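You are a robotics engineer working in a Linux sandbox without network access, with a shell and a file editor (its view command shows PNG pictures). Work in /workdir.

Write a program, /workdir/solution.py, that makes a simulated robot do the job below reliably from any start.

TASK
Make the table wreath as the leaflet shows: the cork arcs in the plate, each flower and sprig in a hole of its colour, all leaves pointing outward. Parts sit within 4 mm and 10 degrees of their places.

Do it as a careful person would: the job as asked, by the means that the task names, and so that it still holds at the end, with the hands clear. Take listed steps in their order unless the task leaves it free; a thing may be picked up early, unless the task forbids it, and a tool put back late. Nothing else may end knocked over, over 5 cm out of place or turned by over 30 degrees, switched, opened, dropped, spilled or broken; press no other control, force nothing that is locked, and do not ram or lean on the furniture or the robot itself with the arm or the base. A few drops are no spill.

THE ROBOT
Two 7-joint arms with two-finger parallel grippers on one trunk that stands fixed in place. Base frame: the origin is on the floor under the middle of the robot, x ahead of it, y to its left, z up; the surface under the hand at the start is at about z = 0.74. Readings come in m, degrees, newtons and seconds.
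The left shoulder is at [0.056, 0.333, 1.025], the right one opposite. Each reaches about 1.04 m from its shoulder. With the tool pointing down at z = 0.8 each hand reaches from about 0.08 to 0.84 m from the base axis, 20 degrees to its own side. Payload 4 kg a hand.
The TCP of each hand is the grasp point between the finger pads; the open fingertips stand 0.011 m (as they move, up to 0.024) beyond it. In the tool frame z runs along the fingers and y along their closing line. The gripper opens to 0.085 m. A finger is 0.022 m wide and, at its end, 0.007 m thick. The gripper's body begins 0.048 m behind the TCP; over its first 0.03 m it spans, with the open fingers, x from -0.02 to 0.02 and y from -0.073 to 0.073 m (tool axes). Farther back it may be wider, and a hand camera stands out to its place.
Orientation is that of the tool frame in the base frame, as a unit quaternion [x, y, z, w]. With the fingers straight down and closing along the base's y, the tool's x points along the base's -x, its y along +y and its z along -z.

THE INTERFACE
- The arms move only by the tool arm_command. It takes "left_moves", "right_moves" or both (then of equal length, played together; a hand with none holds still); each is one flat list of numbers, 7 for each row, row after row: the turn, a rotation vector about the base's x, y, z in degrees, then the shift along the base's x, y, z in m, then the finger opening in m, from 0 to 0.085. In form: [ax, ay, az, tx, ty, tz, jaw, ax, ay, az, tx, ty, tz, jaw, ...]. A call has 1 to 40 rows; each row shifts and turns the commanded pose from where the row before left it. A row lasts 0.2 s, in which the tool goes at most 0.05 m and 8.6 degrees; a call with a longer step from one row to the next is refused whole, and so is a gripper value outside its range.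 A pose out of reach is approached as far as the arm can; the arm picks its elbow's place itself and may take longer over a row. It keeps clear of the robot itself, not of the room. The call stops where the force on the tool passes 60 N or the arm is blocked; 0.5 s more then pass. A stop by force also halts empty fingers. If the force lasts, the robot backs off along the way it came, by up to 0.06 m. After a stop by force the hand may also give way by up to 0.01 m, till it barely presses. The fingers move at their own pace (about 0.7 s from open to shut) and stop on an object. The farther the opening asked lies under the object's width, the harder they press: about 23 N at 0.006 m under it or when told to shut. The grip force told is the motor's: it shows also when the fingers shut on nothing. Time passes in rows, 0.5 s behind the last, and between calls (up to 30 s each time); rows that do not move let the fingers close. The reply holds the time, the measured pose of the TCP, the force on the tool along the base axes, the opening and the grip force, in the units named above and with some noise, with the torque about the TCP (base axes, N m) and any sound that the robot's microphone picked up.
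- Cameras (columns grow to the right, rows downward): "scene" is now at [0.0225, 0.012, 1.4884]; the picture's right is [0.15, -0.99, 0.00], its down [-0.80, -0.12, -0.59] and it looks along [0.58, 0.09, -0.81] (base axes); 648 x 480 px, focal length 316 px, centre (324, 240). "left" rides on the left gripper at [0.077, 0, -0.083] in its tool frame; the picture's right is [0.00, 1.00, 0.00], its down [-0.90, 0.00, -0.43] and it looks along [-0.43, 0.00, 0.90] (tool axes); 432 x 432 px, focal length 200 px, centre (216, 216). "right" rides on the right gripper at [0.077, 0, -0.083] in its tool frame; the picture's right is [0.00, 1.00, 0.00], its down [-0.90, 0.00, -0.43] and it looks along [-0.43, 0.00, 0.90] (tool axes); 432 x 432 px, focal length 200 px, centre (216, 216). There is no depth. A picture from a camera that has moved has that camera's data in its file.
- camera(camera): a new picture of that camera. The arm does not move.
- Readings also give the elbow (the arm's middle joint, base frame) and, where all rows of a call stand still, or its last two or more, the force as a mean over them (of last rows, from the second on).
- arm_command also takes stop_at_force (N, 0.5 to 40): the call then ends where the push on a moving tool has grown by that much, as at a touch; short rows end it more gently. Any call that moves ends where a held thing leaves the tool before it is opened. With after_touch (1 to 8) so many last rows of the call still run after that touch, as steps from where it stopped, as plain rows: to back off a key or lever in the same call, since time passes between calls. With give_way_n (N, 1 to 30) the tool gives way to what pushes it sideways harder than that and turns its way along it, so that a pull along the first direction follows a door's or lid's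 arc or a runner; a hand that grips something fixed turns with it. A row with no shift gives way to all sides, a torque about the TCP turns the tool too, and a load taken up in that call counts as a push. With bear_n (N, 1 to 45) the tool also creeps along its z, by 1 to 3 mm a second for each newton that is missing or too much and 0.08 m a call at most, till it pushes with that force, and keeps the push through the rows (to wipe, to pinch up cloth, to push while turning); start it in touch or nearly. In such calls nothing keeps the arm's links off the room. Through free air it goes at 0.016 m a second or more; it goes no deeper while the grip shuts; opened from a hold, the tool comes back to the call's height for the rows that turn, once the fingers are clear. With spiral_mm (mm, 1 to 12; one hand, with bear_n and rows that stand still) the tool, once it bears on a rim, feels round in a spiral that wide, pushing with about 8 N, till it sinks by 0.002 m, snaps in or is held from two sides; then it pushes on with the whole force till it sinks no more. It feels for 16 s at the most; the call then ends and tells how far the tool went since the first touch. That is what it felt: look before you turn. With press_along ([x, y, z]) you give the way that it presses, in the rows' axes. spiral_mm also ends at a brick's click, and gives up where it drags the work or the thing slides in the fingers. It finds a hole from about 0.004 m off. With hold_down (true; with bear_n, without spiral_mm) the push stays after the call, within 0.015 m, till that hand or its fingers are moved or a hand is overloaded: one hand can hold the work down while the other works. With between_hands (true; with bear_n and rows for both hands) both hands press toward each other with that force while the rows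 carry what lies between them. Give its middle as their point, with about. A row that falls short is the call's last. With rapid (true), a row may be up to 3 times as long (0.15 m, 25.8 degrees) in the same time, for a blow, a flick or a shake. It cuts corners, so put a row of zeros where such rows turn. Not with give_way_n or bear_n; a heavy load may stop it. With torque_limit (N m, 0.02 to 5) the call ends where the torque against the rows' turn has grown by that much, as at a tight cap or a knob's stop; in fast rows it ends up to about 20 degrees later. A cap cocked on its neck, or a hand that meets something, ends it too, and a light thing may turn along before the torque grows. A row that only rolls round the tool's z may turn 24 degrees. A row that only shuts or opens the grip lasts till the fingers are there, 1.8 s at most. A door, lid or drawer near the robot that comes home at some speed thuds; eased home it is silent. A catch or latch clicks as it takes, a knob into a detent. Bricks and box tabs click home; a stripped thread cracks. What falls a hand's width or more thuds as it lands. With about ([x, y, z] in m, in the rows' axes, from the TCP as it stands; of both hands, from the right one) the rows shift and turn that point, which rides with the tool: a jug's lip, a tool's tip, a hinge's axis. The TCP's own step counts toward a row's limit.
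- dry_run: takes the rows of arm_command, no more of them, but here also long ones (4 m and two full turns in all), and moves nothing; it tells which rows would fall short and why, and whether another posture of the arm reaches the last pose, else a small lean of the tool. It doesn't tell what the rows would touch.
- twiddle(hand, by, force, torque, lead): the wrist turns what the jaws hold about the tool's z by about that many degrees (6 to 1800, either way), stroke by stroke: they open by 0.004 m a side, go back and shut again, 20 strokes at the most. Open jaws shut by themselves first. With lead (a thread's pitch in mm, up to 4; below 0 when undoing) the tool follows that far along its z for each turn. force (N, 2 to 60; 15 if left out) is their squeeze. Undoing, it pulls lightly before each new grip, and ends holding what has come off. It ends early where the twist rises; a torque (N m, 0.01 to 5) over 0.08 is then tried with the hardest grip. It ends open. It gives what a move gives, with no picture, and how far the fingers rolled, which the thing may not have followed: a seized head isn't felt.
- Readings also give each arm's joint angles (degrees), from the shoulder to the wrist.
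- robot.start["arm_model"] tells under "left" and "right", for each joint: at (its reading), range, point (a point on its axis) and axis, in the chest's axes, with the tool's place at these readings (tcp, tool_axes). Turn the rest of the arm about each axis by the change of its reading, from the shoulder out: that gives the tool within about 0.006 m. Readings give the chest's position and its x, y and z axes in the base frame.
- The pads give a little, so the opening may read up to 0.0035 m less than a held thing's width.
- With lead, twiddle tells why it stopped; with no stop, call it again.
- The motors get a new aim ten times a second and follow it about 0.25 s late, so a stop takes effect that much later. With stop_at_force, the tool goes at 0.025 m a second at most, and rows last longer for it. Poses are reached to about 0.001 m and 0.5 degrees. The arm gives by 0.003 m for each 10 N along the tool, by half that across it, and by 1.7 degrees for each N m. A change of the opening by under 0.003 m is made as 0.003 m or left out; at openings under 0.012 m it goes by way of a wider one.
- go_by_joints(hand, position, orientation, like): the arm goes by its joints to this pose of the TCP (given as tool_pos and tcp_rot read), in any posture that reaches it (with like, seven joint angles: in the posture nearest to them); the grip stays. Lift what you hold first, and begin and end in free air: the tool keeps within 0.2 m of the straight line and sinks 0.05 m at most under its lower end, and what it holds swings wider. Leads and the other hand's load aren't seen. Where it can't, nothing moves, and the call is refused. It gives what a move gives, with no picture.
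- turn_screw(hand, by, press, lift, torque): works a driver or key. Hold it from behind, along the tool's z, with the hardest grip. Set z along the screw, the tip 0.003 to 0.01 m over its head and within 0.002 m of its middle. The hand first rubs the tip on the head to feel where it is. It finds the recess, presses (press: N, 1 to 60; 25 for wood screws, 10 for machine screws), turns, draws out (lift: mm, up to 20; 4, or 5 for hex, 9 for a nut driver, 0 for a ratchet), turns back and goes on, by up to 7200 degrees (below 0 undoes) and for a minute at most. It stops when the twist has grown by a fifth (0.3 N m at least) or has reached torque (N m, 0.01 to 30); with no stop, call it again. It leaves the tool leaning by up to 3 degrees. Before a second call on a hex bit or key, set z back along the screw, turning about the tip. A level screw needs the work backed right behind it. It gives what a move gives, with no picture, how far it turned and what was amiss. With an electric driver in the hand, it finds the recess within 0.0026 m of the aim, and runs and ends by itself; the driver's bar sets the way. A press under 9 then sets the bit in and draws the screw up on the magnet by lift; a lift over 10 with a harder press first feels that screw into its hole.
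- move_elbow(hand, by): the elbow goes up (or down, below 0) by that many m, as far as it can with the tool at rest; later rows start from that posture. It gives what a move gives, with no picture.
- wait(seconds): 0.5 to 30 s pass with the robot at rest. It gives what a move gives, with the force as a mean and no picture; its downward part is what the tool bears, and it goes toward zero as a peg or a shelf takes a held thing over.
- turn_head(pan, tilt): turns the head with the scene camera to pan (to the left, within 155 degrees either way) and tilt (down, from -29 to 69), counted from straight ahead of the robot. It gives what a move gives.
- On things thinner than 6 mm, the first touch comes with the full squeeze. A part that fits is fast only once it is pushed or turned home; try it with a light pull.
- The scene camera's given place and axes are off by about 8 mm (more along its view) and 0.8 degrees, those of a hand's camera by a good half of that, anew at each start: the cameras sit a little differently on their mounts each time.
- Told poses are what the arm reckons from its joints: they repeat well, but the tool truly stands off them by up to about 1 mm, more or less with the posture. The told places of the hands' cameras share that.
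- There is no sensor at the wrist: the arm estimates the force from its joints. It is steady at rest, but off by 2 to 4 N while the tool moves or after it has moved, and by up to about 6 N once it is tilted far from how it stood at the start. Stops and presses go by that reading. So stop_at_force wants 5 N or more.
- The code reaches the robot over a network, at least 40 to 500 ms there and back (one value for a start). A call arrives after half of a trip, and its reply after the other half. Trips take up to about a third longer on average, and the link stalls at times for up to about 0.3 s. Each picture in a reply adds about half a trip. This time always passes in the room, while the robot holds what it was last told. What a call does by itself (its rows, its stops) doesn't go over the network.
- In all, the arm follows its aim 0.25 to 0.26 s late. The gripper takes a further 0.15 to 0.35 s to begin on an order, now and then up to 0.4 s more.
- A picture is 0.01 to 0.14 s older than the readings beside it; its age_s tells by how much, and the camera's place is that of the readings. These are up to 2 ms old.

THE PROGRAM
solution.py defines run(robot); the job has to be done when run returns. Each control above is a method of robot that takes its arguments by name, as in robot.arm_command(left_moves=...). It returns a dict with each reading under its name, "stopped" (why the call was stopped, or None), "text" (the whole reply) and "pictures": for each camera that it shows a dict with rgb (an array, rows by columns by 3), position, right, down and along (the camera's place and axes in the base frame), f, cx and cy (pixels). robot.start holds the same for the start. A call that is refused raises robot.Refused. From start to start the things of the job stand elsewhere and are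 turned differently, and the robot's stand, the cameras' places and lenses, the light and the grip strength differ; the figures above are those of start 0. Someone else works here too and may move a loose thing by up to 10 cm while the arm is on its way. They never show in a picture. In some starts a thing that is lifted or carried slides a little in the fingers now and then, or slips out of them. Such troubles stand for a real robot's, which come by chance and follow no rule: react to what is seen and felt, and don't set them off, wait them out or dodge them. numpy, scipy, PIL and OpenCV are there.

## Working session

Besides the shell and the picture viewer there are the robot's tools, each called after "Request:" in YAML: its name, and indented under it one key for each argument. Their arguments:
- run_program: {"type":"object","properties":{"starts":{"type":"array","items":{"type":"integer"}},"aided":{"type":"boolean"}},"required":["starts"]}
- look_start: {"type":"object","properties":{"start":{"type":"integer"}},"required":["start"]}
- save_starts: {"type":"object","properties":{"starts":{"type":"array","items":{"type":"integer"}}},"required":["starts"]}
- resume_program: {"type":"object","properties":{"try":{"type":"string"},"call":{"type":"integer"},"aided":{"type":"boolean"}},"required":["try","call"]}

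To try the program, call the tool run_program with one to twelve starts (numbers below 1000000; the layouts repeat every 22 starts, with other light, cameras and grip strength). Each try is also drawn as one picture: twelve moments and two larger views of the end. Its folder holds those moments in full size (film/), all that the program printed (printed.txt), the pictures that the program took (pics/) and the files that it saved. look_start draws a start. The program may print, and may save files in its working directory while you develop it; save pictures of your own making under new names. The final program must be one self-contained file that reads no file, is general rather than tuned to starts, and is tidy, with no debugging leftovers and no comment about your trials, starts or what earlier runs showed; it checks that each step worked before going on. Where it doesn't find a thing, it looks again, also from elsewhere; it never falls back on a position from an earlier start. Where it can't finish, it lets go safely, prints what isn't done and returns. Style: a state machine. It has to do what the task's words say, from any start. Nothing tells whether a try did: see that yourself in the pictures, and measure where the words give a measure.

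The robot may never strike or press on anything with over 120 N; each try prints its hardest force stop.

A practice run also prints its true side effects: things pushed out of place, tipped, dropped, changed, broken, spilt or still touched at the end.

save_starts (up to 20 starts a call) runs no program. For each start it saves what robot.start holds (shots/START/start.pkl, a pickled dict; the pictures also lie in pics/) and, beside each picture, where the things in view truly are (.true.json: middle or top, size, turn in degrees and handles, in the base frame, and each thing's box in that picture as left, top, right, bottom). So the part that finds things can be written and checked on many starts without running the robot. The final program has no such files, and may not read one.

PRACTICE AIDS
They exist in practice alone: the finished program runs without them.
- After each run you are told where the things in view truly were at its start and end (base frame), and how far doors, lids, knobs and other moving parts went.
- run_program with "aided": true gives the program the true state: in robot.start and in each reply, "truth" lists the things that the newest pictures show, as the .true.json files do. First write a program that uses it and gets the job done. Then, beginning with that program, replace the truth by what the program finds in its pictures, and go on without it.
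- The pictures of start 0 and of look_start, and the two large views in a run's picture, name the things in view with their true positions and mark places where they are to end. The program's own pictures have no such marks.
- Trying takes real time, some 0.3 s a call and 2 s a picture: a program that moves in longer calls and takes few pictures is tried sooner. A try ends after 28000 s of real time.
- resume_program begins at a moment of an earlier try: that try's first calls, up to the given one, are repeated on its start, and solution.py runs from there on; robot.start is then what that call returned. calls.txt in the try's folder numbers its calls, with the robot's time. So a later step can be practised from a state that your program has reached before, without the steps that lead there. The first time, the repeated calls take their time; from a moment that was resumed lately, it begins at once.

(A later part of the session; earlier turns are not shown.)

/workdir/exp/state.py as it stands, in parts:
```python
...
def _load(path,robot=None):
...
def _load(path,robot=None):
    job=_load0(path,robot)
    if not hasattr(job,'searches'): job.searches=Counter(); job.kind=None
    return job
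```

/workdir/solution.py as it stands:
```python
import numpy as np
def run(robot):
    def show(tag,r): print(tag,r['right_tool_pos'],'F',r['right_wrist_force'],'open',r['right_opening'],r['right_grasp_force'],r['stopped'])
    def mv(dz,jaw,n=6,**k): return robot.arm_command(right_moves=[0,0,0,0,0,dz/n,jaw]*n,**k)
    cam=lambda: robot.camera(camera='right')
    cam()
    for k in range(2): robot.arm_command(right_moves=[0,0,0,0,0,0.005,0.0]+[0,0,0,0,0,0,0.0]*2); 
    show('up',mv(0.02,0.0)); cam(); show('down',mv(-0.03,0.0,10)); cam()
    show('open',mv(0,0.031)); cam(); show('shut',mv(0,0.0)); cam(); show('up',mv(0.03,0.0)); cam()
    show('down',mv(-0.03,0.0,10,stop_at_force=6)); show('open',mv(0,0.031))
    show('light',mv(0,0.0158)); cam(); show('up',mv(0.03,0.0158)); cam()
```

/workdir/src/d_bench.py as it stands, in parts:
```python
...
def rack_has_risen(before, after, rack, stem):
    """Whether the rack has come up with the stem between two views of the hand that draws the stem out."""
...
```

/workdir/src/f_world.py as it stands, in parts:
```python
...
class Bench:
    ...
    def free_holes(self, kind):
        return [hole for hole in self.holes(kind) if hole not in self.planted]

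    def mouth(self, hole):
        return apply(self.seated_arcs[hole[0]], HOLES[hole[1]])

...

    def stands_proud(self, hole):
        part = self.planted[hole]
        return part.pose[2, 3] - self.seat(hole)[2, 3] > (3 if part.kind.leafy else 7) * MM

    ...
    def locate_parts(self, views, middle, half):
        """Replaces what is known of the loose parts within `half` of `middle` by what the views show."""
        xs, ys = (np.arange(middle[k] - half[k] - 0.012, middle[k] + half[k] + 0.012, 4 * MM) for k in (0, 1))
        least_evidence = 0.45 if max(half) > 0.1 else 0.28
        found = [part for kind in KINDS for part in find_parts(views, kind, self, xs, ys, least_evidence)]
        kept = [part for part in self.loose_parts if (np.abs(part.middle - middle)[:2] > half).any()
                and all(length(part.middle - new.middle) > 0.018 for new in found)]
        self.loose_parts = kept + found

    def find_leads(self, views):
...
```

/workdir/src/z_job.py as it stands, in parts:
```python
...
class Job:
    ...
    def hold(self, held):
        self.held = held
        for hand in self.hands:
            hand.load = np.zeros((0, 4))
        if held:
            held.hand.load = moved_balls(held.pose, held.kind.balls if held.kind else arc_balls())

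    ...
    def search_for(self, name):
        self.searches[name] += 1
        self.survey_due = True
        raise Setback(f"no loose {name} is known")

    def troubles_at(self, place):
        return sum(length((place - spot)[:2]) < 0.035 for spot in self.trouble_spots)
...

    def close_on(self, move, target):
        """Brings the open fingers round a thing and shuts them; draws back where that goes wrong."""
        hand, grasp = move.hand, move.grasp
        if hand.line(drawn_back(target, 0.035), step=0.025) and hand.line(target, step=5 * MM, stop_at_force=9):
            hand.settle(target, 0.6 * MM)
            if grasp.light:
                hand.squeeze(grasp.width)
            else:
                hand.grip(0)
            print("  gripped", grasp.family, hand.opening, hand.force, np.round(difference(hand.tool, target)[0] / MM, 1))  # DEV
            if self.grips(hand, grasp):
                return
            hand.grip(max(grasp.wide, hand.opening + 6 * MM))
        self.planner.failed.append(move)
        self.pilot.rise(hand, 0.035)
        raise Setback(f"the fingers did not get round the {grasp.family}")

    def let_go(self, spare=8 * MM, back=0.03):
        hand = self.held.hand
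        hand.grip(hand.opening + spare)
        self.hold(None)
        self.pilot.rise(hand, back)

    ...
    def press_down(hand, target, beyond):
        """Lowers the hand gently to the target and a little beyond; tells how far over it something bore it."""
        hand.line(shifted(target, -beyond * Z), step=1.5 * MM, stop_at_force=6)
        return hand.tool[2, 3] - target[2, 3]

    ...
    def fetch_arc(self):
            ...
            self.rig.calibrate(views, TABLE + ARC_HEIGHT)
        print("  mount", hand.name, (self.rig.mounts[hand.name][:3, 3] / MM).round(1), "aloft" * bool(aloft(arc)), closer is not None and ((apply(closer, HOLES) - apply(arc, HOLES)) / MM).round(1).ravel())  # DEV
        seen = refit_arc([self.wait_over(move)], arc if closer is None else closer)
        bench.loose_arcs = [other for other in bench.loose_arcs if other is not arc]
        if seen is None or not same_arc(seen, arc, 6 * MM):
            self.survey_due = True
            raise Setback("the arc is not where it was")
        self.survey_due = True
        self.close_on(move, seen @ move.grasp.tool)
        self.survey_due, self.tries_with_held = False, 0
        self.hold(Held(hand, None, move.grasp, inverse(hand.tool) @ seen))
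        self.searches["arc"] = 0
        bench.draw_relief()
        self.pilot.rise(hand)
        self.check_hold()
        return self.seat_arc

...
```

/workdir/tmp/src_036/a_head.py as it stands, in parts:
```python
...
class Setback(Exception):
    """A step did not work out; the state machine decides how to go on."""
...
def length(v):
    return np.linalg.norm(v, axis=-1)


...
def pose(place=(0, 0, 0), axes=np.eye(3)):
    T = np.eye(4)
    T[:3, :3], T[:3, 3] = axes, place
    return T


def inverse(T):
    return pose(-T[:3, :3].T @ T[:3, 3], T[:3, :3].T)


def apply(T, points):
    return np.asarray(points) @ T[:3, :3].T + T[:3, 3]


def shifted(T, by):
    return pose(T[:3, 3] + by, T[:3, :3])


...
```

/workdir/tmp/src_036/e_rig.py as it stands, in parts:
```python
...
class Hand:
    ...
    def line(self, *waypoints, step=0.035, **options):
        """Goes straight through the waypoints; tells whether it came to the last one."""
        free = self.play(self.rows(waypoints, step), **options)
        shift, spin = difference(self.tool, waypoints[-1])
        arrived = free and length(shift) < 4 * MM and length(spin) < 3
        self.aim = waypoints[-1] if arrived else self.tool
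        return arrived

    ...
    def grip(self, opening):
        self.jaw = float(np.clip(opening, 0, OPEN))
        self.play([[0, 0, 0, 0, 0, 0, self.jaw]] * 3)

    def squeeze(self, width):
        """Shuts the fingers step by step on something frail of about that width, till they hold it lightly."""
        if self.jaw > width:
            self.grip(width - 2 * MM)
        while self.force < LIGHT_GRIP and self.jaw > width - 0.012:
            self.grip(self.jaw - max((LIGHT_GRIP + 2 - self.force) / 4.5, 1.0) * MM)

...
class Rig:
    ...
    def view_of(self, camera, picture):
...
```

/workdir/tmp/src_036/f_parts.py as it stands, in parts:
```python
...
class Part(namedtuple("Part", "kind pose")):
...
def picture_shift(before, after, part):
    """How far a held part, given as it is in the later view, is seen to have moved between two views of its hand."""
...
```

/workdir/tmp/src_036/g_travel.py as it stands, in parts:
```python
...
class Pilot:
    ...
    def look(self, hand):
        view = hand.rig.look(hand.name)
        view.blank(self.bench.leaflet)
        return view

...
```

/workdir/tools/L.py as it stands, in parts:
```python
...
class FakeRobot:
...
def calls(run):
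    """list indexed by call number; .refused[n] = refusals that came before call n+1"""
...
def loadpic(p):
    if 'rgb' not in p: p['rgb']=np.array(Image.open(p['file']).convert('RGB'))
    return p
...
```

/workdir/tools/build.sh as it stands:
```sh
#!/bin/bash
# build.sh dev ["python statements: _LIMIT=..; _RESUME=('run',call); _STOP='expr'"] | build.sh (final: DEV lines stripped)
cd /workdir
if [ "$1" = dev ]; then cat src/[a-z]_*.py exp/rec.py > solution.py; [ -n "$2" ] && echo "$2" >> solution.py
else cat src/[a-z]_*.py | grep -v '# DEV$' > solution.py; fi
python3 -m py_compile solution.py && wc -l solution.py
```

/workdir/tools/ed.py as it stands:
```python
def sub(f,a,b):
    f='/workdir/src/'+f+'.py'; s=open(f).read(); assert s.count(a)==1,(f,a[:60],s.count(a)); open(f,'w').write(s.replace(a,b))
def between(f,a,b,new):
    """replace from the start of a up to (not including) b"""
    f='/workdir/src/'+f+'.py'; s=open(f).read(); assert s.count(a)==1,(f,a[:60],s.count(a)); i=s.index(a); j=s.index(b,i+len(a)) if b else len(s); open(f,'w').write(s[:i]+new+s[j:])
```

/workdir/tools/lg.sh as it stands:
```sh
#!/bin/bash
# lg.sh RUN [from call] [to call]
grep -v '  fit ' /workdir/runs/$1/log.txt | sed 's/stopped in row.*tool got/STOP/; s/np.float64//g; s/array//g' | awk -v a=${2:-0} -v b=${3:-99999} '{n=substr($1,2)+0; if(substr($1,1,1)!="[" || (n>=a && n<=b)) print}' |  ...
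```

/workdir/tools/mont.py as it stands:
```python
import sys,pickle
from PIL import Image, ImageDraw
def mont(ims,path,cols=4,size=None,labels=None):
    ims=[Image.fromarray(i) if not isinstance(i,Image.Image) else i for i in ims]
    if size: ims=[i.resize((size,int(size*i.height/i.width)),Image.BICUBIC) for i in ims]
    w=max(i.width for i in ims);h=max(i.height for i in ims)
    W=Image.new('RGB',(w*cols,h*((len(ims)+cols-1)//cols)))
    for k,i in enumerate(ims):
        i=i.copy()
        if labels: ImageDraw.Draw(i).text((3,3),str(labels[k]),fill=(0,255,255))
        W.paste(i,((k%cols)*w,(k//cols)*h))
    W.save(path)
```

```bash
cd /workdir && python3 - <<'E'
import sys; sys.path.insert(0,'tools')
from ed import *
sub('f_world','''    def stands_proud(self, hole):
''','''    def hole_under(self, part):
        """The free hole of its colour that a part stands in, or None."""
        stem = [part.pose[:3, 3], apply(part.pose, HOLE_DEPTH * Z)]
        return next((hole for hole in self.free_holes(part.kind) if stem[0][2] < CORK_TOP - 8 * MM
                     and length((stem - self.mouth(hole))[:, :2]).max() < 6 * MM), None)

    def rack_under(self, part):
        """The rack that a part stands in, or None."""
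        tip = part.pose[:3, 3]
        return next((rack for rack in self.racks if tip[2] < RACK_TOP - 5 * MM
                     and (np.abs(apply(inverse(rack.pose), tip)[:2]) < rack.half).all()), None)

    def stands_proud(self, hole):
''')
sub('f_world','''        self.loose_parts = kept + found
''','''        self.loose_parts = kept + [part for part in found if not self.hole_under(part)]
        self.planted.update({hole: part for part in found if (hole := self.hole_under(part))})
''')
sub('z_job','''        self.close_on(move, seen @ move.grasp.tool)
        bench.loose_parts = [other for other in bench.loose_parts if other is not part]
        self.hold(Held(move.hand, kind, move.grasp, inverse(move.hand.tool) @ seen))
        self.tries_with_held''','''        rack = bench.rack_under(Part(kind, seen))
        self.close_on(move, seen @ move.grasp.tool, gently=rack is not None)
        self.hold(Held(move.hand, kind, move.grasp, inverse(move.hand.tool) @ seen))
        if rack:
            self.draw_out(move, rack)
        bench.loose_parts = [other for other in bench.loose_parts if other is not part]
        self.tries_with_held''')
sub('z_job','''    def close_on(self, move, target):
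''','''    def close_on(self, move, target, gently=False):
''')
sub('z_job','''            if grasp.light:
                hand.squeeze(grasp.width)
            else:''','''            if grasp.light or gently:
                hand.squeeze(grasp.width)
            else:''')
sub('z_job','''    def let_go(self, spare=8 * MM, back=0.03):
''','''    def draw_out(self, move, rack):
        """Draws the gently held part out of its rack; where the stem binds and lifts the rack, sets both down again."""
        hand, start = move.hand, move.hand.aim
        stem, before = (start @ self.held.pose)[:3, 3], self.rig.look(hand.name)
        hand.line(shifted(start, 0.03 * Z), step=5 * MM)
        if rack_has_risen(before, self.rig.look(hand.name), rack, stem):
            self.press_down(hand, start, 0.0)
            self.let_go()
            self.planner.failed.append(move)
            raise Setback("the stem binds in the rack")
        if not move.grasp.light:
            hand.grip(0)

    def let_go(self, spare=8 * MM, back=0.03):
''')
sub('z_job','''            else:
                self.survey_due = True
                del bench.planted[hole]
''','''            elif self.searches[hole] < MOST_SEARCHES:
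                self.searches[hole] += 1
                self.survey_due = True
                del bench.planted[hole]
''')
E
tools/build.sh dev "_LIMIT=1900; _STOP='job.setbacks>25'"; python3 tools/lint.py | head
```

```text
2565 solution.py
UNDEFINED top end
UNDEFINED top depth
UNDEFINED top radius
UNDEFINED top z
UNDEFINED top kind
2484 lines
```

Request:
run_program:
  starts: [200,222,228,229,231,237]

```text
start 200: the program ran to its end; ended at 2643 s after 959 calls; force stops 0; side effects: none; picture: runs/042_start200/film.png
truly, at the start (base frame, m): wreath plate middle [0.521, 0.067, 0.748], turned -94.0 degrees; cork arc middle [0.407, 0.275, 0.752], turned -9.0 degrees; cork arc middle [0.615, 0.27, 0.752], turned 0.0 degrees; cork arc middle [0.415, -0.128, 0.752], turned 177.0 degrees; cork arc middle [0.617, -0.116, 0.752], turned 179.0 degrees; paper rose middle [0.505, 0.522, 0.765], turned 1.0 degrees; paper buttercup middle [0.56, 0.337, 0.765], turned 96.0 degrees; paper buttercup middle [0.588, 0.553, 0.765], turned 43.0 degrees; paper rose middle [0.701, 0.196, 0.765], turned -98.0 degrees; paper buttercup middle [0.341, 0.428, 0.765], turned -19.0 degrees; paper rose middle [0.348, 0.118, 0.765], turned -99.0 degrees; paper rose middle [0.679, 0.548, 0.765], turned -113.0 degrees; paper buttercup middle [0.388, 0.535, 0.765], turned 9.0 degrees; leaf sprig middle [0.407, -0.226, 0.768], turned 90.0 degrees; leaf sprig middle [0.43, -0.359, 0.761], turned -155.0 degrees; leaf sprig middle [0.776, -0.282, 0.761], turned -138.0 degrees
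truly, at the end (base frame, m): wreath plate middle [0.521, 0.067, 0.748], turned -94.0 degrees; cork arc middle [0.464, 0.131, 0.76], turned 41.0 degrees; cork arc middle [0.585, 0.122, 0.76], turned -49.0 degrees; cork arc middle [0.457, 0.011, 0.76], turned 131.0 degrees; cork arc middle [0.578, 0.003, 0.76], turned -139.0 degrees; paper rose middle [0.569, -0.015, 0.778], turned -54.0 degrees; paper buttercup middle [0.546, 0.158, 0.778], turned 167.0 degrees; paper buttercup middle [0.497, -0.024, 0.778], turned -39.0 degrees; paper rose middle [0.473, 0.148, 0.778], turned 124.0 degrees; paper buttercup middle [0.613, 0.042, 0.778], turned -163.0 degrees; paper rose middle [0.603, 0.113, 0.778], turned -80.0 degrees; paper rose middle [0.44, 0.02, 0.778], turned 151.0 degrees; paper buttercup middle [0.429, 0.092, 0.778], turned -120.0 degrees; leaf sprig middle [0.504, 0.189, 0.775], turned 99.0 degrees; leaf sprig middle [0.399, 0.05, 0.775], turned -170.0 degrees; leaf sprig middle [0.422, 0.142, 0.775], turned 142.0 degrees
[383] fetch_part: the thing has left the fingers | [628] fetch_part: the thing has left the fingers | [956] The wreath is made. real 3013

start 222: the program ran to its end; ended at 2003 s after 823 calls; force stops 0; side effects: none; picture: runs/042_start222/film.png
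truly, at the start (base frame, m): wreath plate middle [0.521, 0.067, 0.748], turned -94.0 degrees; cork arc middle [0.407, 0.275, 0.752], turned -9.0 degrees; cork arc middle [0.615, 0.27, 0.752], turned 0.0 degrees; cork arc middle [0.415, -0.128, 0.752], turned 177.0 degrees; cork arc middle [0.617, -0.116, 0.752], turned 179.0 degrees; paper rose middle [0.505, 0.522, 0.765], turned 1.0 degrees; paper buttercup middle [0.56, 0.337, 0.765], turned 96.0 degrees; paper buttercup middle [0.588, 0.553, 0.765], turned 43.0 degrees; paper rose middle [0.701, 0.196, 0.765], turned -98.0 degrees; paper buttercup middle [0.341, 0.428, 0.765], turned -19.0 degrees; paper rose middle [0.348, 0.118, 0.765], turned -99.0 degrees; paper rose middle [0.679, 0.548, 0.765], turned -113.0 degrees; paper buttercup middle [0.388, 0.535, 0.765], turned 9.0 degrees; leaf sprig middle [0.407, -0.226, 0.768], turned 90.0 degrees; leaf sprig middle [0.43, -0.359, 0.761], turned -155.0 degrees; leaf sprig middle [0.776, -0.282, 0.761], turned -138.0 degrees
truly, at the end (base frame, m): wreath plate middle [0.521, 0.067, 0.748], turned -94.0 degrees; cork arc middle [0.464, 0.131, 0.76], turned 41.0 degrees; cork arc middle [0.586, 0.122, 0.76], turned -49.0 degrees; cork arc middle [0.457, 0.01, 0.76], turned 131.0 degrees; cork arc middle [0.577, 0.002, 0.76], turned -139.0 degrees; paper rose middle [0.44, 0.019, 0.778], turned -43.0 degrees; paper buttercup middle [0.546, 0.156, 0.778], turned 174.0 degrees; paper buttercup middle [0.497, -0.025, 0.778], turned 32.0 degrees; paper rose middle [0.473, 0.148, 0.778], turned 121.0 degrees; paper buttercup middle [0.612, 0.042, 0.778], turned -152.0 degrees; paper rose middle [0.603, 0.112, 0.778], turned -67.0 degrees; paper rose middle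 [0.568, -0.015, 0.778], turned 74.0 degrees; paper buttercup middle [0.429, 0.091, 0.778], turned -120.0 degrees; leaf sprig middle [0.503, 0.188, 0.775], turned 101.0 degrees; leaf sprig middle [0.422, 0.142, 0.775], turned 143.0 degrees; leaf sprig middle [0.644, 0.081, 0.775], turned 6.0 degrees
[823] The wreath is made. real 2435

start 228: the program ran to its end; ended at 2581 s after 1035 calls; force stops 0; side effects: none; picture: runs/042_start228/film.png
truly, at the start (base frame, m): wreath plate middle [0.481, 0.07, 0.748], turned -87.0 degrees; cork arc middle [0.384, 0.277, 0.752], turned 1.0 degrees; cork arc middle [0.598, 0.277, 0.752], turned 3.0 degrees; cork arc middle [0.352, -0.12, 0.752], turned 177.0 degrees; cork arc middle [0.553, -0.115, 0.752], turned 177.0 degrees; paper rose middle [0.358, 0.456, 0.771], turned 90.0 degrees; paper buttercup middle [0.398, 0.526, 0.765], turned 4.0 degrees; paper buttercup middle [0.342, 0.329, 0.759], turned 7.0 degrees; paper rose middle [0.329, 0.54, 0.765], turned -165.0 degrees; paper buttercup middle [0.279, 0.433, 0.765], turned -30.0 degrees; paper rose middle [0.469, 0.538, 0.765], turned 55.0 degrees; paper rose middle [0.713, 0.413, 0.765], turned -67.0 degrees; paper buttercup middle [0.643, 0.525, 0.765], turned 31.0 degrees; leaf sprig middle [0.422, -0.217, 0.762], turned -136.0 degrees; leaf sprig middle [0.334, -0.36, 0.761], turned -154.0 degrees; leaf sprig middle [0.705, -0.208, 0.761], turned 117.0 degrees
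truly, at the end (base frame, m): wreath plate middle [0.48, 0.07, 0.748], turned -87.0 degrees; cork arc middle [0.415, 0.126, 0.76], turned 49.0 degrees; cork arc middle [0.536, 0.134, 0.76], turned -42.0 degrees; cork arc middle [0.543, 0.013, 0.76], turned -131.0 degrees; cork arc middle [0.424, 0.006, 0.76], turned 139.0 degrees; paper rose middle [0.554, 0.127, 0.778], turned 1.0 degrees; paper buttercup middle [0.386, 0.083, 0.778], turned -94.0 degrees; paper buttercup middle [0.572, 0.057, 0.778], turned 13.0 degrees; paper rose middle [0.536, -0.005, 0.778], turned 25.0 degrees; paper buttercup middle [0.493, 0.163, 0.778], turned -23.0 degrees; paper rose middle [0.405, 0.012, 0.778], turned -10.0 degrees; paper rose middle [0.422, 0.145, 0.778], turned 133.0 degrees; paper buttercup middle [0.468, -0.024, 0.778], turned -7.0 degrees; leaf sprig middle [0.542, 0.176, 0.775], turned 59.0 degrees; leaf sprig middle [0.372, 0.132, 0.775], turned 151.0 degrees; leaf sprig middle [0.447, 0.189, 0.775], turned 107.0 degrees
[49] fetch_arc: the thing has left the fingers | [125] fetch_arc: the thing has left the fingers | [866] plant: the buttercup did not go into its hole | [1032] The wreath is made. real 3025

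start 229: the program ran to its end; ended at 2272 s after 912 calls; force stops 0; side effects: none; picture: runs/042_start229/film.png
truly, at the start (base frame, m): wreath plate middle [0.524, -0.029, 0.748], turned -5.0 degrees; cork arc middle [0.376, 0.167, 0.752], turned 1.0 degrees; cork arc middle [0.559, 0.163, 0.752], turned -2.0 degrees; cork arc middle [0.352, -0.233, 0.752], turned 170.0 degrees; cork arc middle [0.585, -0.216, 0.752], turned -179.0 degrees; paper rose middle [0.496, 0.234, 0.765], turned -92.0 degrees; paper buttercup middle [0.3, 0.277, 0.765], turned -37.0 degrees; paper buttercup middle [0.327, 0.426, 0.765], turned 30.0 degrees; paper rose middle [0.433, 0.284, 0.771], turned -90.0 degrees; paper buttercup middle [0.471, 0.427, 0.765], turned 36.0 degrees; paper rose middle [0.346, 0.025, 0.765], turned -33.0 degrees; paper rose middle [0.542, 0.395, 0.765], turned -127.0 degrees; paper buttercup middle [0.753, 0.35, 0.765], turned 0.0 degrees; leaf sprig middle [0.295, -0.095, 0.761], turned -38.0 degrees; leaf sprig middle [0.364, -0.464, 0.761], turned -94.0 degrees; leaf sprig middle [0.459, -0.498, 0.761], turned 7.0 degrees
truly, at the end (base frame, m): wreath plate middle [0.524, -0.029, 0.748], turned -5.0 degrees; cork arc middle [0.469, 0.035, 0.76], turned 40.0 degrees; cork arc middle [0.589, 0.025, 0.76], turned -50.0 degrees; cork arc middle [0.459, -0.086, 0.76], turned 131.0 degrees; cork arc middle [0.58, -0.094, 0.76], turned -139.0 degrees; paper rose middle [0.478, 0.052, 0.778], turned -140.0 degrees; paper buttercup middle [0.615, -0.055, 0.778], turned -108.0 degrees; paper buttercup middle [0.498, -0.121, 0.778], turned 33.0 degrees; paper rose middle [0.442, -0.077, 0.778], turned -132.0 degrees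; paper buttercup middle [0.434, -0.004, 0.778], turned -1.0 degrees; paper rose middle [0.607, 0.015, 0.778], turned 5.0 degrees; paper rose middle [0.571, -0.112, 0.778], turned 165.0 degrees; paper buttercup middle [0.55, 0.059, 0.778], turned -35.0 degrees; leaf sprig middle [0.601, 0.066, 0.775], turned 52.0 degrees; leaf sprig middle [0.448, -0.127, 0.775], turned -129.0 degrees; leaf sprig middle [0.54, -0.152, 0.775], turned -81.0 degrees
[73] fetch_arc: the fingers did not get round the arc | [908] The wreath is made. real 2664

start 231: the program ran to its end; ended at 2540 s after 1000 calls; force stops 0; side effects: none; picture: runs/042_start231/film.png
truly, at the start (base frame, m): wreath plate middle [0.543, 0.016, 0.748], turned -92.0 degrees; cork arc middle [0.434, 0.218, 0.752], turned 0.0 degrees; cork arc middle [0.659, 0.195, 0.752], turned -2.0 degrees; cork arc middle [0.425, -0.17, 0.752], turned -180.0 degrees; cork arc middle [0.61, -0.173, 0.752], turned 179.0 degrees; paper rose middle [0.522, 0.47, 0.765], turned 115.0 degrees; paper buttercup middle [0.345, 0.396, 0.765], turned -144.0 degrees; paper buttercup middle [0.388, 0.268, 0.763], turned 155.0 degrees; paper rose middle [0.346, 0.465, 0.765], turned 83.0 degrees; paper buttercup middle [0.762, 0.339, 0.765], turned -42.0 degrees; paper rose middle [0.585, 0.268, 0.765], turned 176.0 degrees; paper rose middle [0.427, 0.497, 0.765], turned -158.0 degrees; paper buttercup middle [0.704, 0.47, 0.765], turned 126.0 degrees; leaf sprig middle [0.333, -0.002, 0.761], turned -98.0 degrees; leaf sprig middle [0.39, -0.436, 0.761], turned 9.0 degrees; leaf sprig middle [0.405, -0.258, 0.754], turned 9.0 degrees
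truly, at the end (base frame, m): wreath plate middle [0.543, 0.016, 0.748], turned -92.0 degrees; cork arc middle [0.605, 0.073, 0.76], turned -47.0 degrees; cork arc middle [0.484, 0.077, 0.76], turned 43.0 degrees; cork arc middle [0.6, -0.048, 0.76], turned -137.0 degrees; cork arc middle [0.479, -0.042, 0.76], turned 132.0 degrees; paper rose middle [0.492, 0.095, 0.778], turned -34.0 degrees; paper buttercup middle [0.45, 0.037, 0.778], turned 120.0 degrees; paper buttercup middle [0.564, 0.106, 0.778], turned -39.0 degrees; paper rose middle [0.461, -0.033, 0.778], turned -16.0 degrees; paper buttercup middle [0.633, -0.007, 0.778], turned -139.0 degrees; paper rose middle [0.622, 0.064, 0.778], turned -157.0 degrees; paper rose middle [0.591, -0.065, 0.778], turned 35.0 degrees; paper buttercup middle [0.519, -0.076, 0.778], turned 175.0 degrees; leaf sprig middle [0.562, -0.107, 0.775], turned -81.0 degrees; leaf sprig middle [0.47, -0.084, 0.775], turned -124.0 degrees; leaf sprig middle [0.664, 0.034, 0.775], turned 9.0 degrees
[404] plant: the sprig has slid in the fingers | [811] plant: the buttercup has slid in the fingers | [824] plant: the buttercup has slid in the fingers | [836] plant: the buttercup has slid in the fingers | [850] plant: the buttercup has slid in the fingers | [864] plant: the buttercup has slid in the fingers | ...9... | [890] plant: the buttercup has slid in the fingers | [998] The wreath is made. real 2878

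start 237: the program ran to its end; ended at 2097 s after 912 calls; force stops 0; side effects: none; picture: runs/042_start237/film.png
truly, at the start (base frame, m): wreath plate middle [0.623, -0.083, 0.748], turned -89.0 degrees; cork arc middle [0.511, 0.103, 0.752], turned 5.0 degrees; cork arc middle [0.735, 0.125, 0.752], turned -7.0 degrees; cork arc middle [0.437, -0.192, 0.752], turned -86.0 degrees; cork arc middle [0.806, -0.252, 0.752], turned 95.0 degrees; paper rose middle [0.428, 0.306, 0.765], turned -61.0 degrees; paper buttercup middle [0.696, 0.377, 0.765], turned -168.0 degrees; paper buttercup middle [0.858, 0.229, 0.765], turned 140.0 degrees; paper rose middle [0.58, 0.383, 0.765], turned -157.0 degrees; paper buttercup middle [0.533, 0.162, 0.765], turned 111.0 degrees; paper rose middle [0.844, 0.317, 0.765], turned 139.0 degrees; paper rose middle [0.463, 0.383, 0.765], turned 148.0 degrees; paper buttercup middle [0.608, 0.185, 0.765], turned 6.0 degrees; leaf sprig middle [0.472, -0.346, 0.756], turned 80.0 degrees; leaf sprig middle [0.433, -0.521, 0.761], turned -78.0 degrees; leaf sprig middle [0.548, -0.294, 0.761], turned -34.0 degrees
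truly, at the end (base frame, m): wreath plate middle [0.623, -0.083, 0.748], turned -89.0 degrees; cork arc middle [0.562, -0.024, 0.76], turned 46.0 degrees; cork arc middle [0.684, -0.022, 0.76], turned -44.0 degrees; cork arc middle [0.685, -0.142, 0.76], turned -134.0 degrees; cork arc middle [0.565, -0.144, 0.76], turned 136.0 degrees; paper rose middle [0.678, -0.16, 0.778], turned -94.0 degrees; paper buttercup middle [0.608, -0.176, 0.778], turned 158.0 degrees; paper buttercup middle [0.531, -0.066, 0.778], turned 44.0 degrees; paper rose middle [0.57, -0.005, 0.778], turned 57.0 degrees; paper buttercup middle [0.717, -0.1, 0.778], turned -35.0 degrees; paper rose middle [0.702, -0.029, 0.778], turned 87.0 degrees; paper rose middle [0.547, -0.137, 0.778], turned 85.0 degrees; paper buttercup middle [0.642, 0.01, 0.778], turned 87.0 degrees; leaf sprig middle [0.649, -0.203, 0.775], turned -80.0 degrees; leaf sprig middle [0.745, -0.058, 0.775], turned 11.0 degrees; leaf sprig middle [0.52, -0.016, 0.775], turned 147.0 degrees
[910] The wreath is made. real 2402
```

```bash
cd /workdir; grep -h "rack match" runs/042_*/log.txt | awk '{print $6,$8}' | sort | tr '\n' ';'; echo; ls tools; W=170 tools/lg.sh 042_start231 790 915
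```

```text
0.92 0.39;0.92 0.51;0.95 0.33;0.96 0.37;0.96 0.42;0.96 0.43;0.97 0.36;
L.py
base.py
build.sh
col.py
ed.py
expo.py
extract_held.py
fpics.py
fscore.py
ftop.py
heldtest.py
lg.sh
lint.py
mont.py
mpics.py
pics.py
score.py
showlog.py
shows.py
tr.py
v0.py
[792 t1990 r2243]   part buttercup [0.7605 0.3383 0.7761] 2 [552.51   0.87   0.  ] [-0.4 -0.1 -0.1] [-0.2  0.9  0. ]
[798 t2002 r2254]   gripped crown 0.0365 11.7 [-0.2  0.4 -0.2]
[799 t2004 r2257] inspect
[807 t2025 r2288]   yaws [105, 15, -30]
[808 t2025 r2291]   aside -0.03
[808 t2025 r2291]   held  tip [ 0.  -0.1  0. ] [0.49 0.01] [0.01 0.02 0.03 0.  ] mid [ 0.9  0.  13.6] moved [ 1.   0.4 -0.6] [-2.1 -1.   6.2]
[808 t2025 r2291] plant
[811 t2034 r2303]   shift hidden 34 34
[811 t2034 r2303] plant: the buttercup has slid in the fingers
[811 t2034 r2304] inspect
[820 t2063 r2345]   yaws [30, 120, -45]
[821 t2063 r2347]   aside -0.12
[821 t2063 r2347]   held  tip [ 0.1 -0.2  0. ] [0.49 0.01] [0.01 0.01 0.   0.  ] mid [ 1.3  0.  14. ] moved [ 0.4 -0.   0.3] [-0.5 -1.4 -1.6]
[821 t2063 r2348] plant
[824 t2073 r2361]   shift hidden 35 35
[824 t2073 r2361] plant: the buttercup has slid in the fingers
[824 t2073 r2361] inspect
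[832 t2101 r2402]   yaws [30, 120, -45]
[833 t2101 r2404]   aside -0.15
[833 t2101 r2404]   held  tip [ 0.1 -0.2  0. ] [0.46 0.01] [0.02 0.01 0.   0.  ] mid [ 1.1 -0.  14.1] moved [-0.2 -0.   0.1] [ 0.  -0.3  0.8]
[833 t2101 r2405] plant
[836 t2111 r2418]   shift hidden 35 35
[836 t2111 r2418] plant: the buttercup has slid in the fingers
[836 t2111 r2418] inspect
[846 t2142 r2446]   yaws [30, 120, -45]
[847 t2142 r2448]   aside -0.4
[847 t2142 r2448]   held  tip [ 0.3 -0.6  0. ] [0.5  0.01] [0.01 0.   0.   0.  ] mid [ 0.7 -0.1 14. ] moved [-0.4 -0.1 -0. ] [-0.   1.1  3.4]
[847 t2142 r2448] plant
[850 t2152 r2455]   shift hidden 16 16
[850 t2152 r2455] plant: the buttercup has slid in the fingers
[850 t2152 r2456] inspect
[860 t2182 r2478]   yaws [30, 120, -45]
[861 t2182 r2480]   aside -0.11
[861 t2182 r2480]   held  tip [ 0.1 -0.2  0. ] [0.49 0.01] [0.01 0.01 0.01 0.  ] mid [ 0.6 -0.  13.7] moved [-0.1  0.1 -0.3] [-0.3 -0.1  1.2]
[861 t2182 r2481] plant
[864 t2192 r2487]   shift hidden 19 19
[864 t2192 r2487] plant: the buttercup has slid in the fingers
[864 t2192 r2488] inspect
[872 t2220 r2512]   yaws [30, 120, -45]
[873 t2220 r2514]   aside -0.33
[873 t2220 r2514]   held  tip [ 0.3 -0.4  0.1] [0.46 0.  ] [0.01 0.01 0.01 0.  ] mid [ 0.2 -0.  13.2] moved [-0.3 -0.  -0.5] [-4.1 -0.  12.4]
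[873 t2220 r2514] plant
[876 t2229 r2524]   shift hidden 20 20
[876 t2229 r2524] plant: the buttercup has slid in the fingers
[876 t2229 r2525] inspect
[886 t2260 r2565]   yaws [30, 120, -45]
[887 t2260 r2568]   aside -0.17
[887 t2260 r2568]   held  tip [ 0.1 -0.2  0. ] [0.48 0.01] [0.01 0.01 0.   0.  ] mid [ 0.4 -0.  13.6] moved [ 0.1 -0.   0.4] [-2.8 -0.7  8.8]
[887 t2260 r2568] plant
[890 t2270 r2582]   shift [ 8 -3] 0.49 0.28
[890 t2270 r2582] plant: the buttercup has slid in the fingers
[890 t2270 r2582] inspect
[899 t2292 r2613]   yaws [-30, 60, 120]
[900 t2292 r2616]   aside -0.13
[900 t2292 r2616]   held  tip [ 0.2 -0.2  0.1] [0.71 0.01] [0.01 0.01 0.01 0.  ] mid [-0.2 -0.1 13.4] moved [-0.5 -0.  -0.2] [ 2.3  0.9 -8.5]
[900 t2292 r2616] plant
[903 t2308 r2637]   shift [0 0] 0.64 0.64
[903 t2308 r2637]   rings (3, 3) 3 1 [ 0.3 -0.6] [ 0.3 -0.6]
[906 t2314 r2649]   shift [0 0] 0.93 0.93
[906 t2314 r2649]   over -1.1 None slide 0.0 lateral [-0.3  0.   1.1] [0. 0. 0.]
[908 t2318 r2655] check_planted
[910 t2320 r2658]   examine (3, 3) buttercup [0.85 0.01] [-0.2  0.2  0.1] 0.0 0.0 
[910 t2320 r2658] fetch_part
[914 t2330 r2671]   pick left crown -15 1.0 access [0.2] 0 [0. 0. 0.] [-37.  32. -38. 114.  23.  57. -14.]
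```

```bash
cd /workdir && for s in 200 222 228 229 231 237; do echo == $s; grep -h "rack match" runs/042_start$s/log.txt | cut -c1-70; done; W=170 tools/lg.sh 042_start200 365 400; W=170 tools/lg.sh 042_start200 612 640
```

```text
== 200
[261 t708 r823]   rack match 0.96 risen 0.43
[347 t952 r1108]   rack match 0.96 risen 0.37
== 222
[264 t647 r773]   rack match 0.96 risen 0.42
[358 t875 r1046]   rack match 0.97 risen 0.36
== 228
[662 t1722 r1984]   rack match 0.92 risen 0.39
== 229
[677 t1718 r1959]   rack match 0.92 risen 0.51
== 231
[449 t1138 r1268]   rack match 0.95 risen 0.33
== 237
[366 t1001 r1167]   shift [0 0] 0.92 0.92
[366 t1001 r1167]   over -0.2 None slide 0.0 lateral [0.2 0.1 0.2] [0. 0. 0.]
[368 t1006 r1172] check_planted
[370 t1008 r1175]   examine (2, 2) sprig [0.7  0.03] [-1.   1.3  0.1] 3.3 5.0 
[370 t1008 r1175] fetch_part
[375 t1020 r1194]   pick right leaf 50 4.6 access [0.] 0 [0. 0. 0.] [-25.  27. -22. 115.   7.  42.  11.]
[378 t1032 r1200]   part sprig [ 0.4414 -0.3344  0.749 ] 80 [442.97   0.68   0.13] [-0.1 -0.7 -0. ] [-0.3  0.2 -0.9]
[382 t1041 r1205]   gripped leaf 0.0039 38.2 [-0.5 -0.4  0.1]
[383 t1043 r1206]   STOPPED arm_command stopped in row 6 (right hand): the held thing left the tool; the commanded pose is now the
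[383 t1043 r1206] fetch_part: the thing has left the fingers
[384 t1045 r1207] survey
[615 t1719 r1952]   pick left crown 0 0.4 access [0.] 0 [0. 0. 0.] [-42.  40. -30.  94.  24.  53. -27.]
[618 t1728 r1960]   part rose [0.5058 0.5208 0.7791] 0 [642.67   0.88   0.  ] [0.1 0.1 0.3] [-0.  0.  0.]
[623 t1738 r1971]   gripped crown 0.0393 10.8 [ 0.2 -0.1 -0. ]
[624 t1741 r1973]   STOPPED arm_command stopped in row 6 (left hand): the held thing left the tool; the commanded pose is now the 
[628 t1747 r1979] fetch_part: the thing has left the fingers
[629 t1749 r1980] survey
```

```bash
cd /workdir && grep -n "^def picture_shift" -A32 src/f_parts.py; cat tools/pics.py | head -30; python3 tools/pics.py 042_start231 400 808 811 821 824 900 903
```

```text
417:def picture_shift(before, after, part):
418-    """How far a held part, given as it is in the later view, is seen to have moved between two views of its hand."""
419-    pixels, depths = after.project(part.balls[:, :3])
420-    mask = np.zeros_like(after.blocked)
421-    cv2.fillConvexPoly(mask, cv2.convexHull(pixels.astype(np.int32)), 1)
422-    coloured = (before.scores[part.kind.colour] > 0) | (before.scores[part.kind.hole] > 0)
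423-    shown = (mask > 0) & (before.blocked == 0) & coloured
424-    rows, columns = np.nonzero(shown & (after.blocked == 0))
425-    if len(rows) < max(60, shown.sum() / 4):
426-        print("  shift hidden", shown.sum(), len(rows))  # DEV
427-        return np.inf if shown.sum() < 60 else 0.0
428-    old, new = (np.log(view.rgb + 15) for view in (before, after))
429-    old, new = (image - cv2.GaussianBlur(image, (0, 0), 5) for image in (old, new))
430-    shifts = np.array(list(itertools.product(range(-9, 10), repeat=2)))
431-    patch = unit(old[rows, columns].ravel())
432-    match = np.array([patch @ unit(new[(rows + down) % len(new), (columns + right) % new.shape[1]].ravel())
433-                      for down, right in shifts])
434-    print("  shift", shifts[match.argmax()], match.max().round(2), match[len(match) // 2].round(2))  # DEV
435-    return length(shifts[match.argmax()]) * depths.mean() / after.f if match.max() > 0.3 else np.inf
"""pics.py RUN size n1 n2 ... : the camera calls nearest at or after these numbers, in a montage"""
import sys; sys.path.insert(0,'/workdir/tools')
from L import *
run=sys.argv[1]; size=int(sys.argv[2]); C=calls(run); ims=[]
want=[]
for a in sys.argv[3:]:
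    if '-' in a: lo,hi=map(int,a.split('-')); want+=[n for n in range(lo,hi+1) if C[n][0]=='camera']
    else: want.append(next(n for n in range(int(a),len(C)) if C[n][0]=='camera'))
for n in want:
    nm,kw,o=C[n]; im=cv2.resize(loadpic(o['pictures'][kw['camera']])['rgb'],(size,size),interpolation=cv2.INTER_AREA if size<432 else cv2.INTER_CUBIC)
    cv2.putText(im,'%d %s'%(n,kw['camera']),(4,size-8),0,0.5,(0,255,255),1); ims.append(im)
W=max(1,1600//size); strip([ims[i:i+W] for i in range(0,len(ims),W)])
```

View /workdir/tmp/a.png

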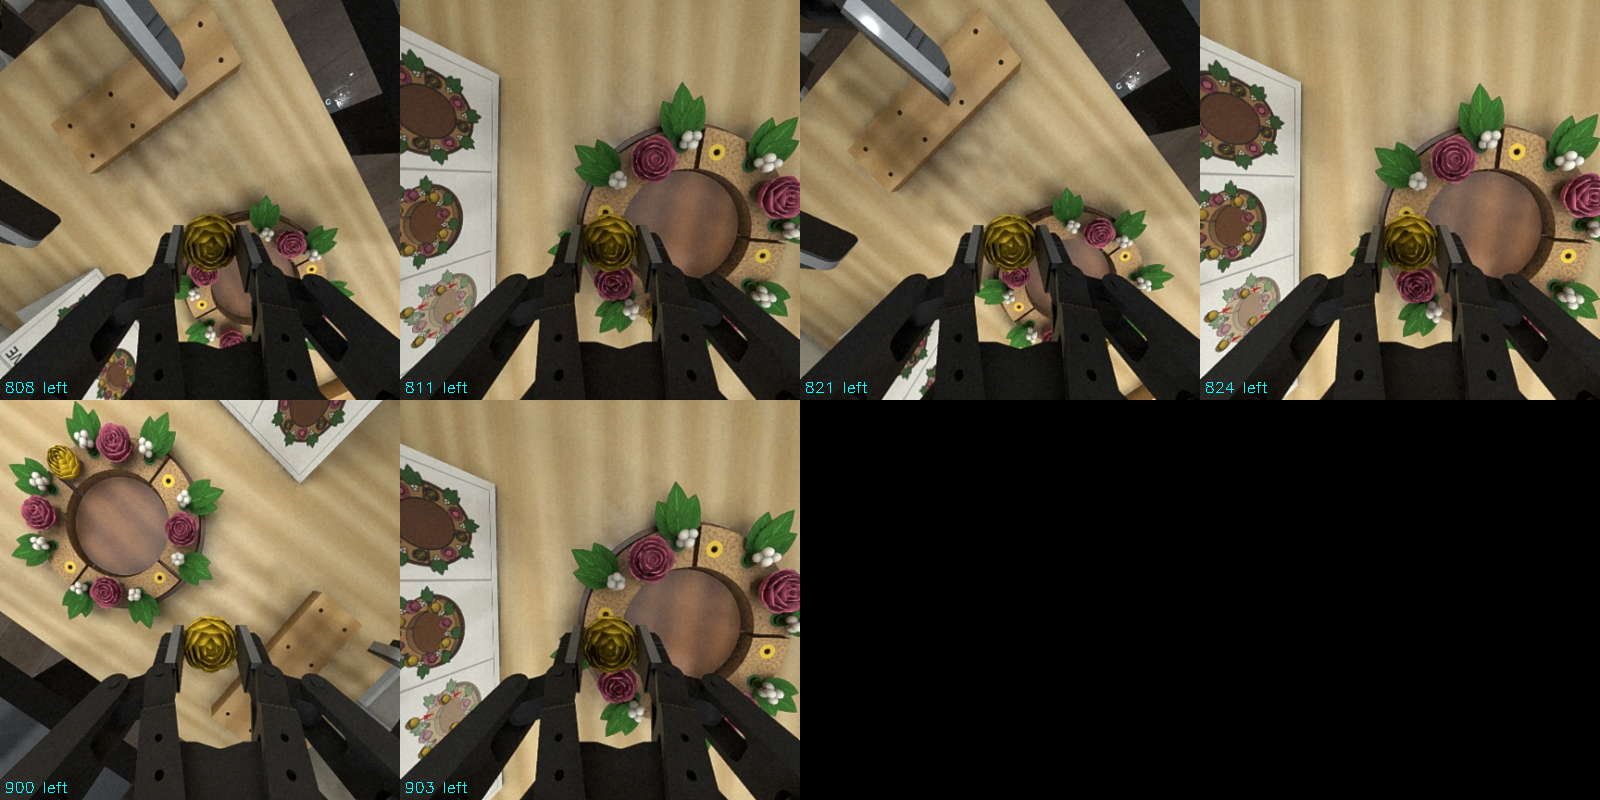

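```bash
cd /workdir && python3 - <<'E'
import sys; sys.path.insert(0,'tools')
from ed import *
sub('f_parts','''    shown = (mask > 0) & (before.blocked == 0) & coloured
''','''    shown = (mask > 0) & (before.blocked == 0)
    if part.kind.leafy or (shown & coloured).sum() > 300:  # a flower in the hand's shade shows little colour
        shown &= coloured
''')
E
tools/build.sh dev "_LIMIT=1900; _STOP='job.setbacks>25'"; cat tools/L.py | head -40; W=150 tools/lg.sh 042_start231 783 792
```

```text
2567 solution.py
import glob,sys,pickle,numpy as np
sys.path.insert(0,'/workdir/tools')
for _f in sorted(glob.glob('/workdir/src/[a-z]_*.py')):
    exec(compile(open(_f).read(),_f,'exec'),globals())
from mont import mont
exec(open('/workdir/exp/state.py').read())
def _state(job,state): print(state.__name__)
np.set_printoptions(precision=4,suppress=True,linewidth=170)
def start(s): return pickle.load(open(f'/workdir/shots/{s}/start.pkl','rb'))
def log(run): return pickle.load(open(glob.glob(f'/workdir/runs/{run}*/log.pkl')[0],'rb'))
class FakeRobot:
    def __init__(s,S): s.start=S
def replay(rig,entry):
    tag,cam,o,rd=entry[:4]; rig.readings=rd; return rig.view_of(cam,o['pictures'][cam])
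from PIL import Image
class Calls(list): pass
def calls(run):
    """list indexed by call number; .refused[n] = refusals that came before call n+1"""
    d=glob.glob(f'/workdir/runs/{run}')[0]; out=Calls(); out.refused={}
    import os
    base=int(open(d+'/resumed.txt').read().split()[1]) if os.path.exists(d+'/resumed.txt') else 0
    out+=[('none',{},{})]*base
    with open(d+'/calls.pkl','rb') as f:
        while True:
            try: e=pickle.load(f)
            except (EOFError,pickle.UnpicklingError): break
            if isinstance(e[2],dict) or run in ('012_start0',): out.append(e)
            else: out.refused.setdefault(len(out)-1,[]).append(e)
    pics=sorted(glob.glob(d+'/pics/*.png'),key=lambda p:int(os.path.basename(p).split('_')[0]))
    for c in ('scene','left','right'):
        if not base and c in out[0][2].get('pictures',{}): out[0][2]['pictures'][c]['rgb']=np.array(Image.open(f'{d}/pics/000_{c}.png').convert('RGB'))
    want=[p for n,kw,o in out[base+1:] if isinstance(o,dict) for p in o.get('pictures',{}).values()]
    for p,f in zip(want,pics[len(pics)-len(want):]): p['file']=f
    return out
def loadpic(p):
    if 'rgb' not in p: p['rgb']=np.array(Image.open(p['file']).convert('RGB'))
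    return p
def views_of(C,rig,upto=10**9,first=0):
    out=[]
    for i,(n,kw,o) in enumerate(C[:upto]):
[783 t1956 r2212]   examine (0, 3) buttercup [0.86 0.01] [-0.4  0.1  0.2] 0.0 0.0 
[783 t1956 r2212] fetch_part
[788 t1978 r2233]   pick left crown 15 1.3 access [0.2] 0 [0. 0. 0.] [-12.  54. -29.  67.  37.  52. -38.]
[792 t1990 r2243]   part buttercup [0.7605 0.3383 0.7761] 2 [552.51   0.87   0.  ] [-0.4 -0.1 -0.1] [-0.2  0.9  0. ]
```

```bash
cd /workdir && cat exp/state.py; ls runs/042_start231/state_07*; cat > tmp/t2.py <<'E'
import sys; sys.path.insert(0,'tools')
from L import *
C=calls('042_start231')
job=_load('/workdir/runs/042_start231/state_0783.pkl',FakeRobot(C[0][2]))
rig=job.rig
def V(n):
    rd=next(C[k][2] for k in range(n-1,0,-1) if C[k][0]!='camera'); rig.readings=rd
    return rig.view_of('left',loadpic(C[n][2]['pictures']['left'])), rig.hands['left'].tool
g=[g for g in GRASPS[BUTTERCUP] if g.family=='crown' and g.lean==15][0]
for a,b in ((808,811),(821,824),(833,836),(847,850),(861,864),(873,876),(887,890),(900,903)):
    va,_=V(a); vb,T=V(b)
    print(a,b,picture_shift(va,vb,Part(BUTTERCUP,T@inverse(g.tool))))
E
python3 tmp/t2.py
```

```text
import pickle as _pk
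def _dump(job,path):
    G=globals(); robot=job.rig.robot
    class P(_pk.Pickler):
        def persistent_id(s,o):
            if o is robot: return ('robot',0)
            if isinstance(o,Kind): return ('kind',o.name)
            if isinstance(o,View) or o is job.bench.relief and o is not None: return ('none',0)
            if isinstance(o,type) and G.get(o.__name__) is o and o.__module__==Job.__module__: return ('cls',o.__name__)
            if isinstance(o,dict) and o is job.rig.readings and o.get('pictures'): return ('dict',_pk.dumps({k:v for k,v in o.items() if k!='pictures'}).hex())
    with open(path,'wb') as f: P(f).dump(job)
def _load(path,robot=None):
    G=globals()
    class U(_pk.Unpickler):
        def persistent_load(s,p):
            return robot if p[0]=='robot' else {k.name:k for k in KINDS}[p[1]] if p[0]=='kind' else None if p[0]=='none' else G[p[1]] if p[0]=='cls' else _pk.loads(bytes.fromhex(p[1]))
    job=U(open(path,'rb')).load()
    if job.bench.plate is not None: job.bench.draw_relief()
    job.planner.tables={}
    return job
def draw(view,parts,near,half=0.06,size=240,carrier=np.eye(4)):
    c,d=view.project(apply(carrier,near)); r=half*view.f/d; k=size/2/r
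    im=cv2.warpAffine(view.rgb.clip(0,255).astype(np.uint8),np.array([[k,0,size/2-k*c[0]],[0,k,size/2-k*c[1]]]),(size,size),flags=cv2.INTER_CUBIC)
    for p in parts:
        b=moved_balls(carrier,p.balls); px,dd=view.project(b[:,:3])
        for grp,col in ((p.kind.green,(0,255,255)),(~p.kind.green,(255,0,255))):
            m=np.zeros((size,size),np.uint8)
            for u,z,rr in zip(px[grp],dd[grp],b[grp,3]): cv2.circle(m,tuple(np.round(((u-c)*k+size/2)*16).astype(int).tolist()),int(rr*view.f/z*k*16),1,-1,shift=4)
            cv2.drawContours(im,cv2.findContours(m,cv2.RETR_EXTERNAL,cv2.CHAIN_APPROX_NONE)[0],-1,col,1)
    return im
def sil(s,P,half=0.045,size=260,near=None):
    """silhouette support with model overlay"""
    c,l=s.project((apply(P,[0.018*s.kind.leafy,0,0.026]) if near is None else near)[None]); c=c[0]; k=size/2/(half*s.f/l[0,2]); M=np.array([[k,0,size/2-k*c[0]],[0,k,size/2-k*c[1]]])
    g,w=(cv2.warpAffine(x,M,(size,size)) for x in s.support)
    im=np.full((size,size,3),60,np.uint8); im[g<-0.5]=(0,0,0); im[w>0.5]=(110,110,160); im[g>0.5]=(0,130,0)
    px,l=s.project(apply(P,s.kind.balls[:,:3]))
    for grp,col in ((s.kind.green,(0,255,255)),(~s.kind.green,(255,0,255))):
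        m=np.zeros((size,size),np.uint8)
        for u,z,rr in zip(px[grp],l[grp,2],s.kind.balls[grp,3]): cv2.circle(m,tuple(np.round(((u-c)*k+size/2)*16).astype(int).tolist()),int(rr*s.f/z*k*16),1,-1,shift=4)
        cv2.drawContours(im,cv2.findContours(m,cv2.RETR_EXTERNAL,cv2.CHAIN_APPROX_NONE)[0],-1,col,1)
    for o in s.outlines[0]: cv2.circle(im,tuple(np.round((o-c)*k+size/2).astype(int).tolist()),1,(255,255,0),-1)
    return im
def _show(tag,sils,P):
    from PIL import Image
    k=sils[0].kind; near=apply(P,[0.018*k.leafy,0,0.026]); row=[]
    for s in sils: row+=[draw(s.view,[Part(k,P)],near,0.045,160,s.view.pose@inverse(s.camera)),sil(s,P,size=160)]
    if _N[0]: Image.fromarray(np.hstack(row)).save('show_%04d_%s.png'%(_N[0].n,tag))
_N=[None]
def _truth(near,bench=None):
    T=getattr(_N[0],'truth',None) or []
    t=min([t for t in T if 'cork' not in t['name'] and 'plate' not in t['name']],key=lambda t:length(t['centre']-near),default=None)
    if t is None or length(t['centre']-near)>0.02: return ''
    yaw=t['yaw']; out='TRUE %s %s'%(t['centre'],{k:v for k,v in t.items() if 'tilt' in k or 'lean' in k})
    pl=[p for p in T if 'plate' in p['name']]
    if bench and pl and 'sprig' in t['name']:
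        a=bearing(np.array(t['centre'])-pl[0]['centre']); out+=' twist %.1f'%wrap(yaw-(11.25+45*round((a-11.25-pl[0]['yaw'])/45)+pl[0]['yaw']))
    return out
def _held(s,sights):
    if _N[0]:
        with open('held.pkl','ab') as f: _pk.dump(dict(n=_N[0].n,kind=s.held.kind.name,family=s.held.grasp.family,width=s.held.grasp.width,prior=s.held.pose,hand=s.held.hand.name,sights=[(v.n,v.camera,v.pose,np.packbits(v.raw_blocked),s.rig.gains[v.camera],t) for v,t in sights],parts=[(p.kind.name,p.pose) for p in [*s.bench.loose_parts,*s.bench.planted.values()]],leaflet=s.bench.leaflet),f)

_load0=_load
def _load(path,robot=None):
    job=_load0(path,robot)
    if not hasattr(job,'searches'): job.searches=Counter(); job.kind=None
    return job
runs/042_start231/state_0736.pkl
runs/042_start231/state_0783.pklTraceback (most recent call last):
  File "/workdir/tmp/t2.py", line 4, in <module>
    job=_load('/workdir/runs/042_start231/state_0783.pkl',FakeRobot(C[0][2]))
        ^^^^^
NameError: name '_load' is not defined. Did you mean: 'float'?
```

```bash
cd /workdir && sed -i 's/^from L import \*/from L import *; from L import _load/' tmp/t2.py && python3 tmp/t2.py
```

```text
  shift [0 0] 0.69 0.69
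808 811 0.0
  shift [0 0] 0.72 0.72
821 824 0.0
  shift [0 0] 0.73 0.73
833 836 0.0
  shift [0 0] 0.73 0.73
847 850 0.0
  shift [0 0] 0.66 0.66
861 864 0.0
  shift [0 0] 0.69 0.69
873 876 0.0
  shift [0 0] 0.73 0.73
887 890 0.0
  shift [0 0] 0.65 0.65
900 903 0.0
```

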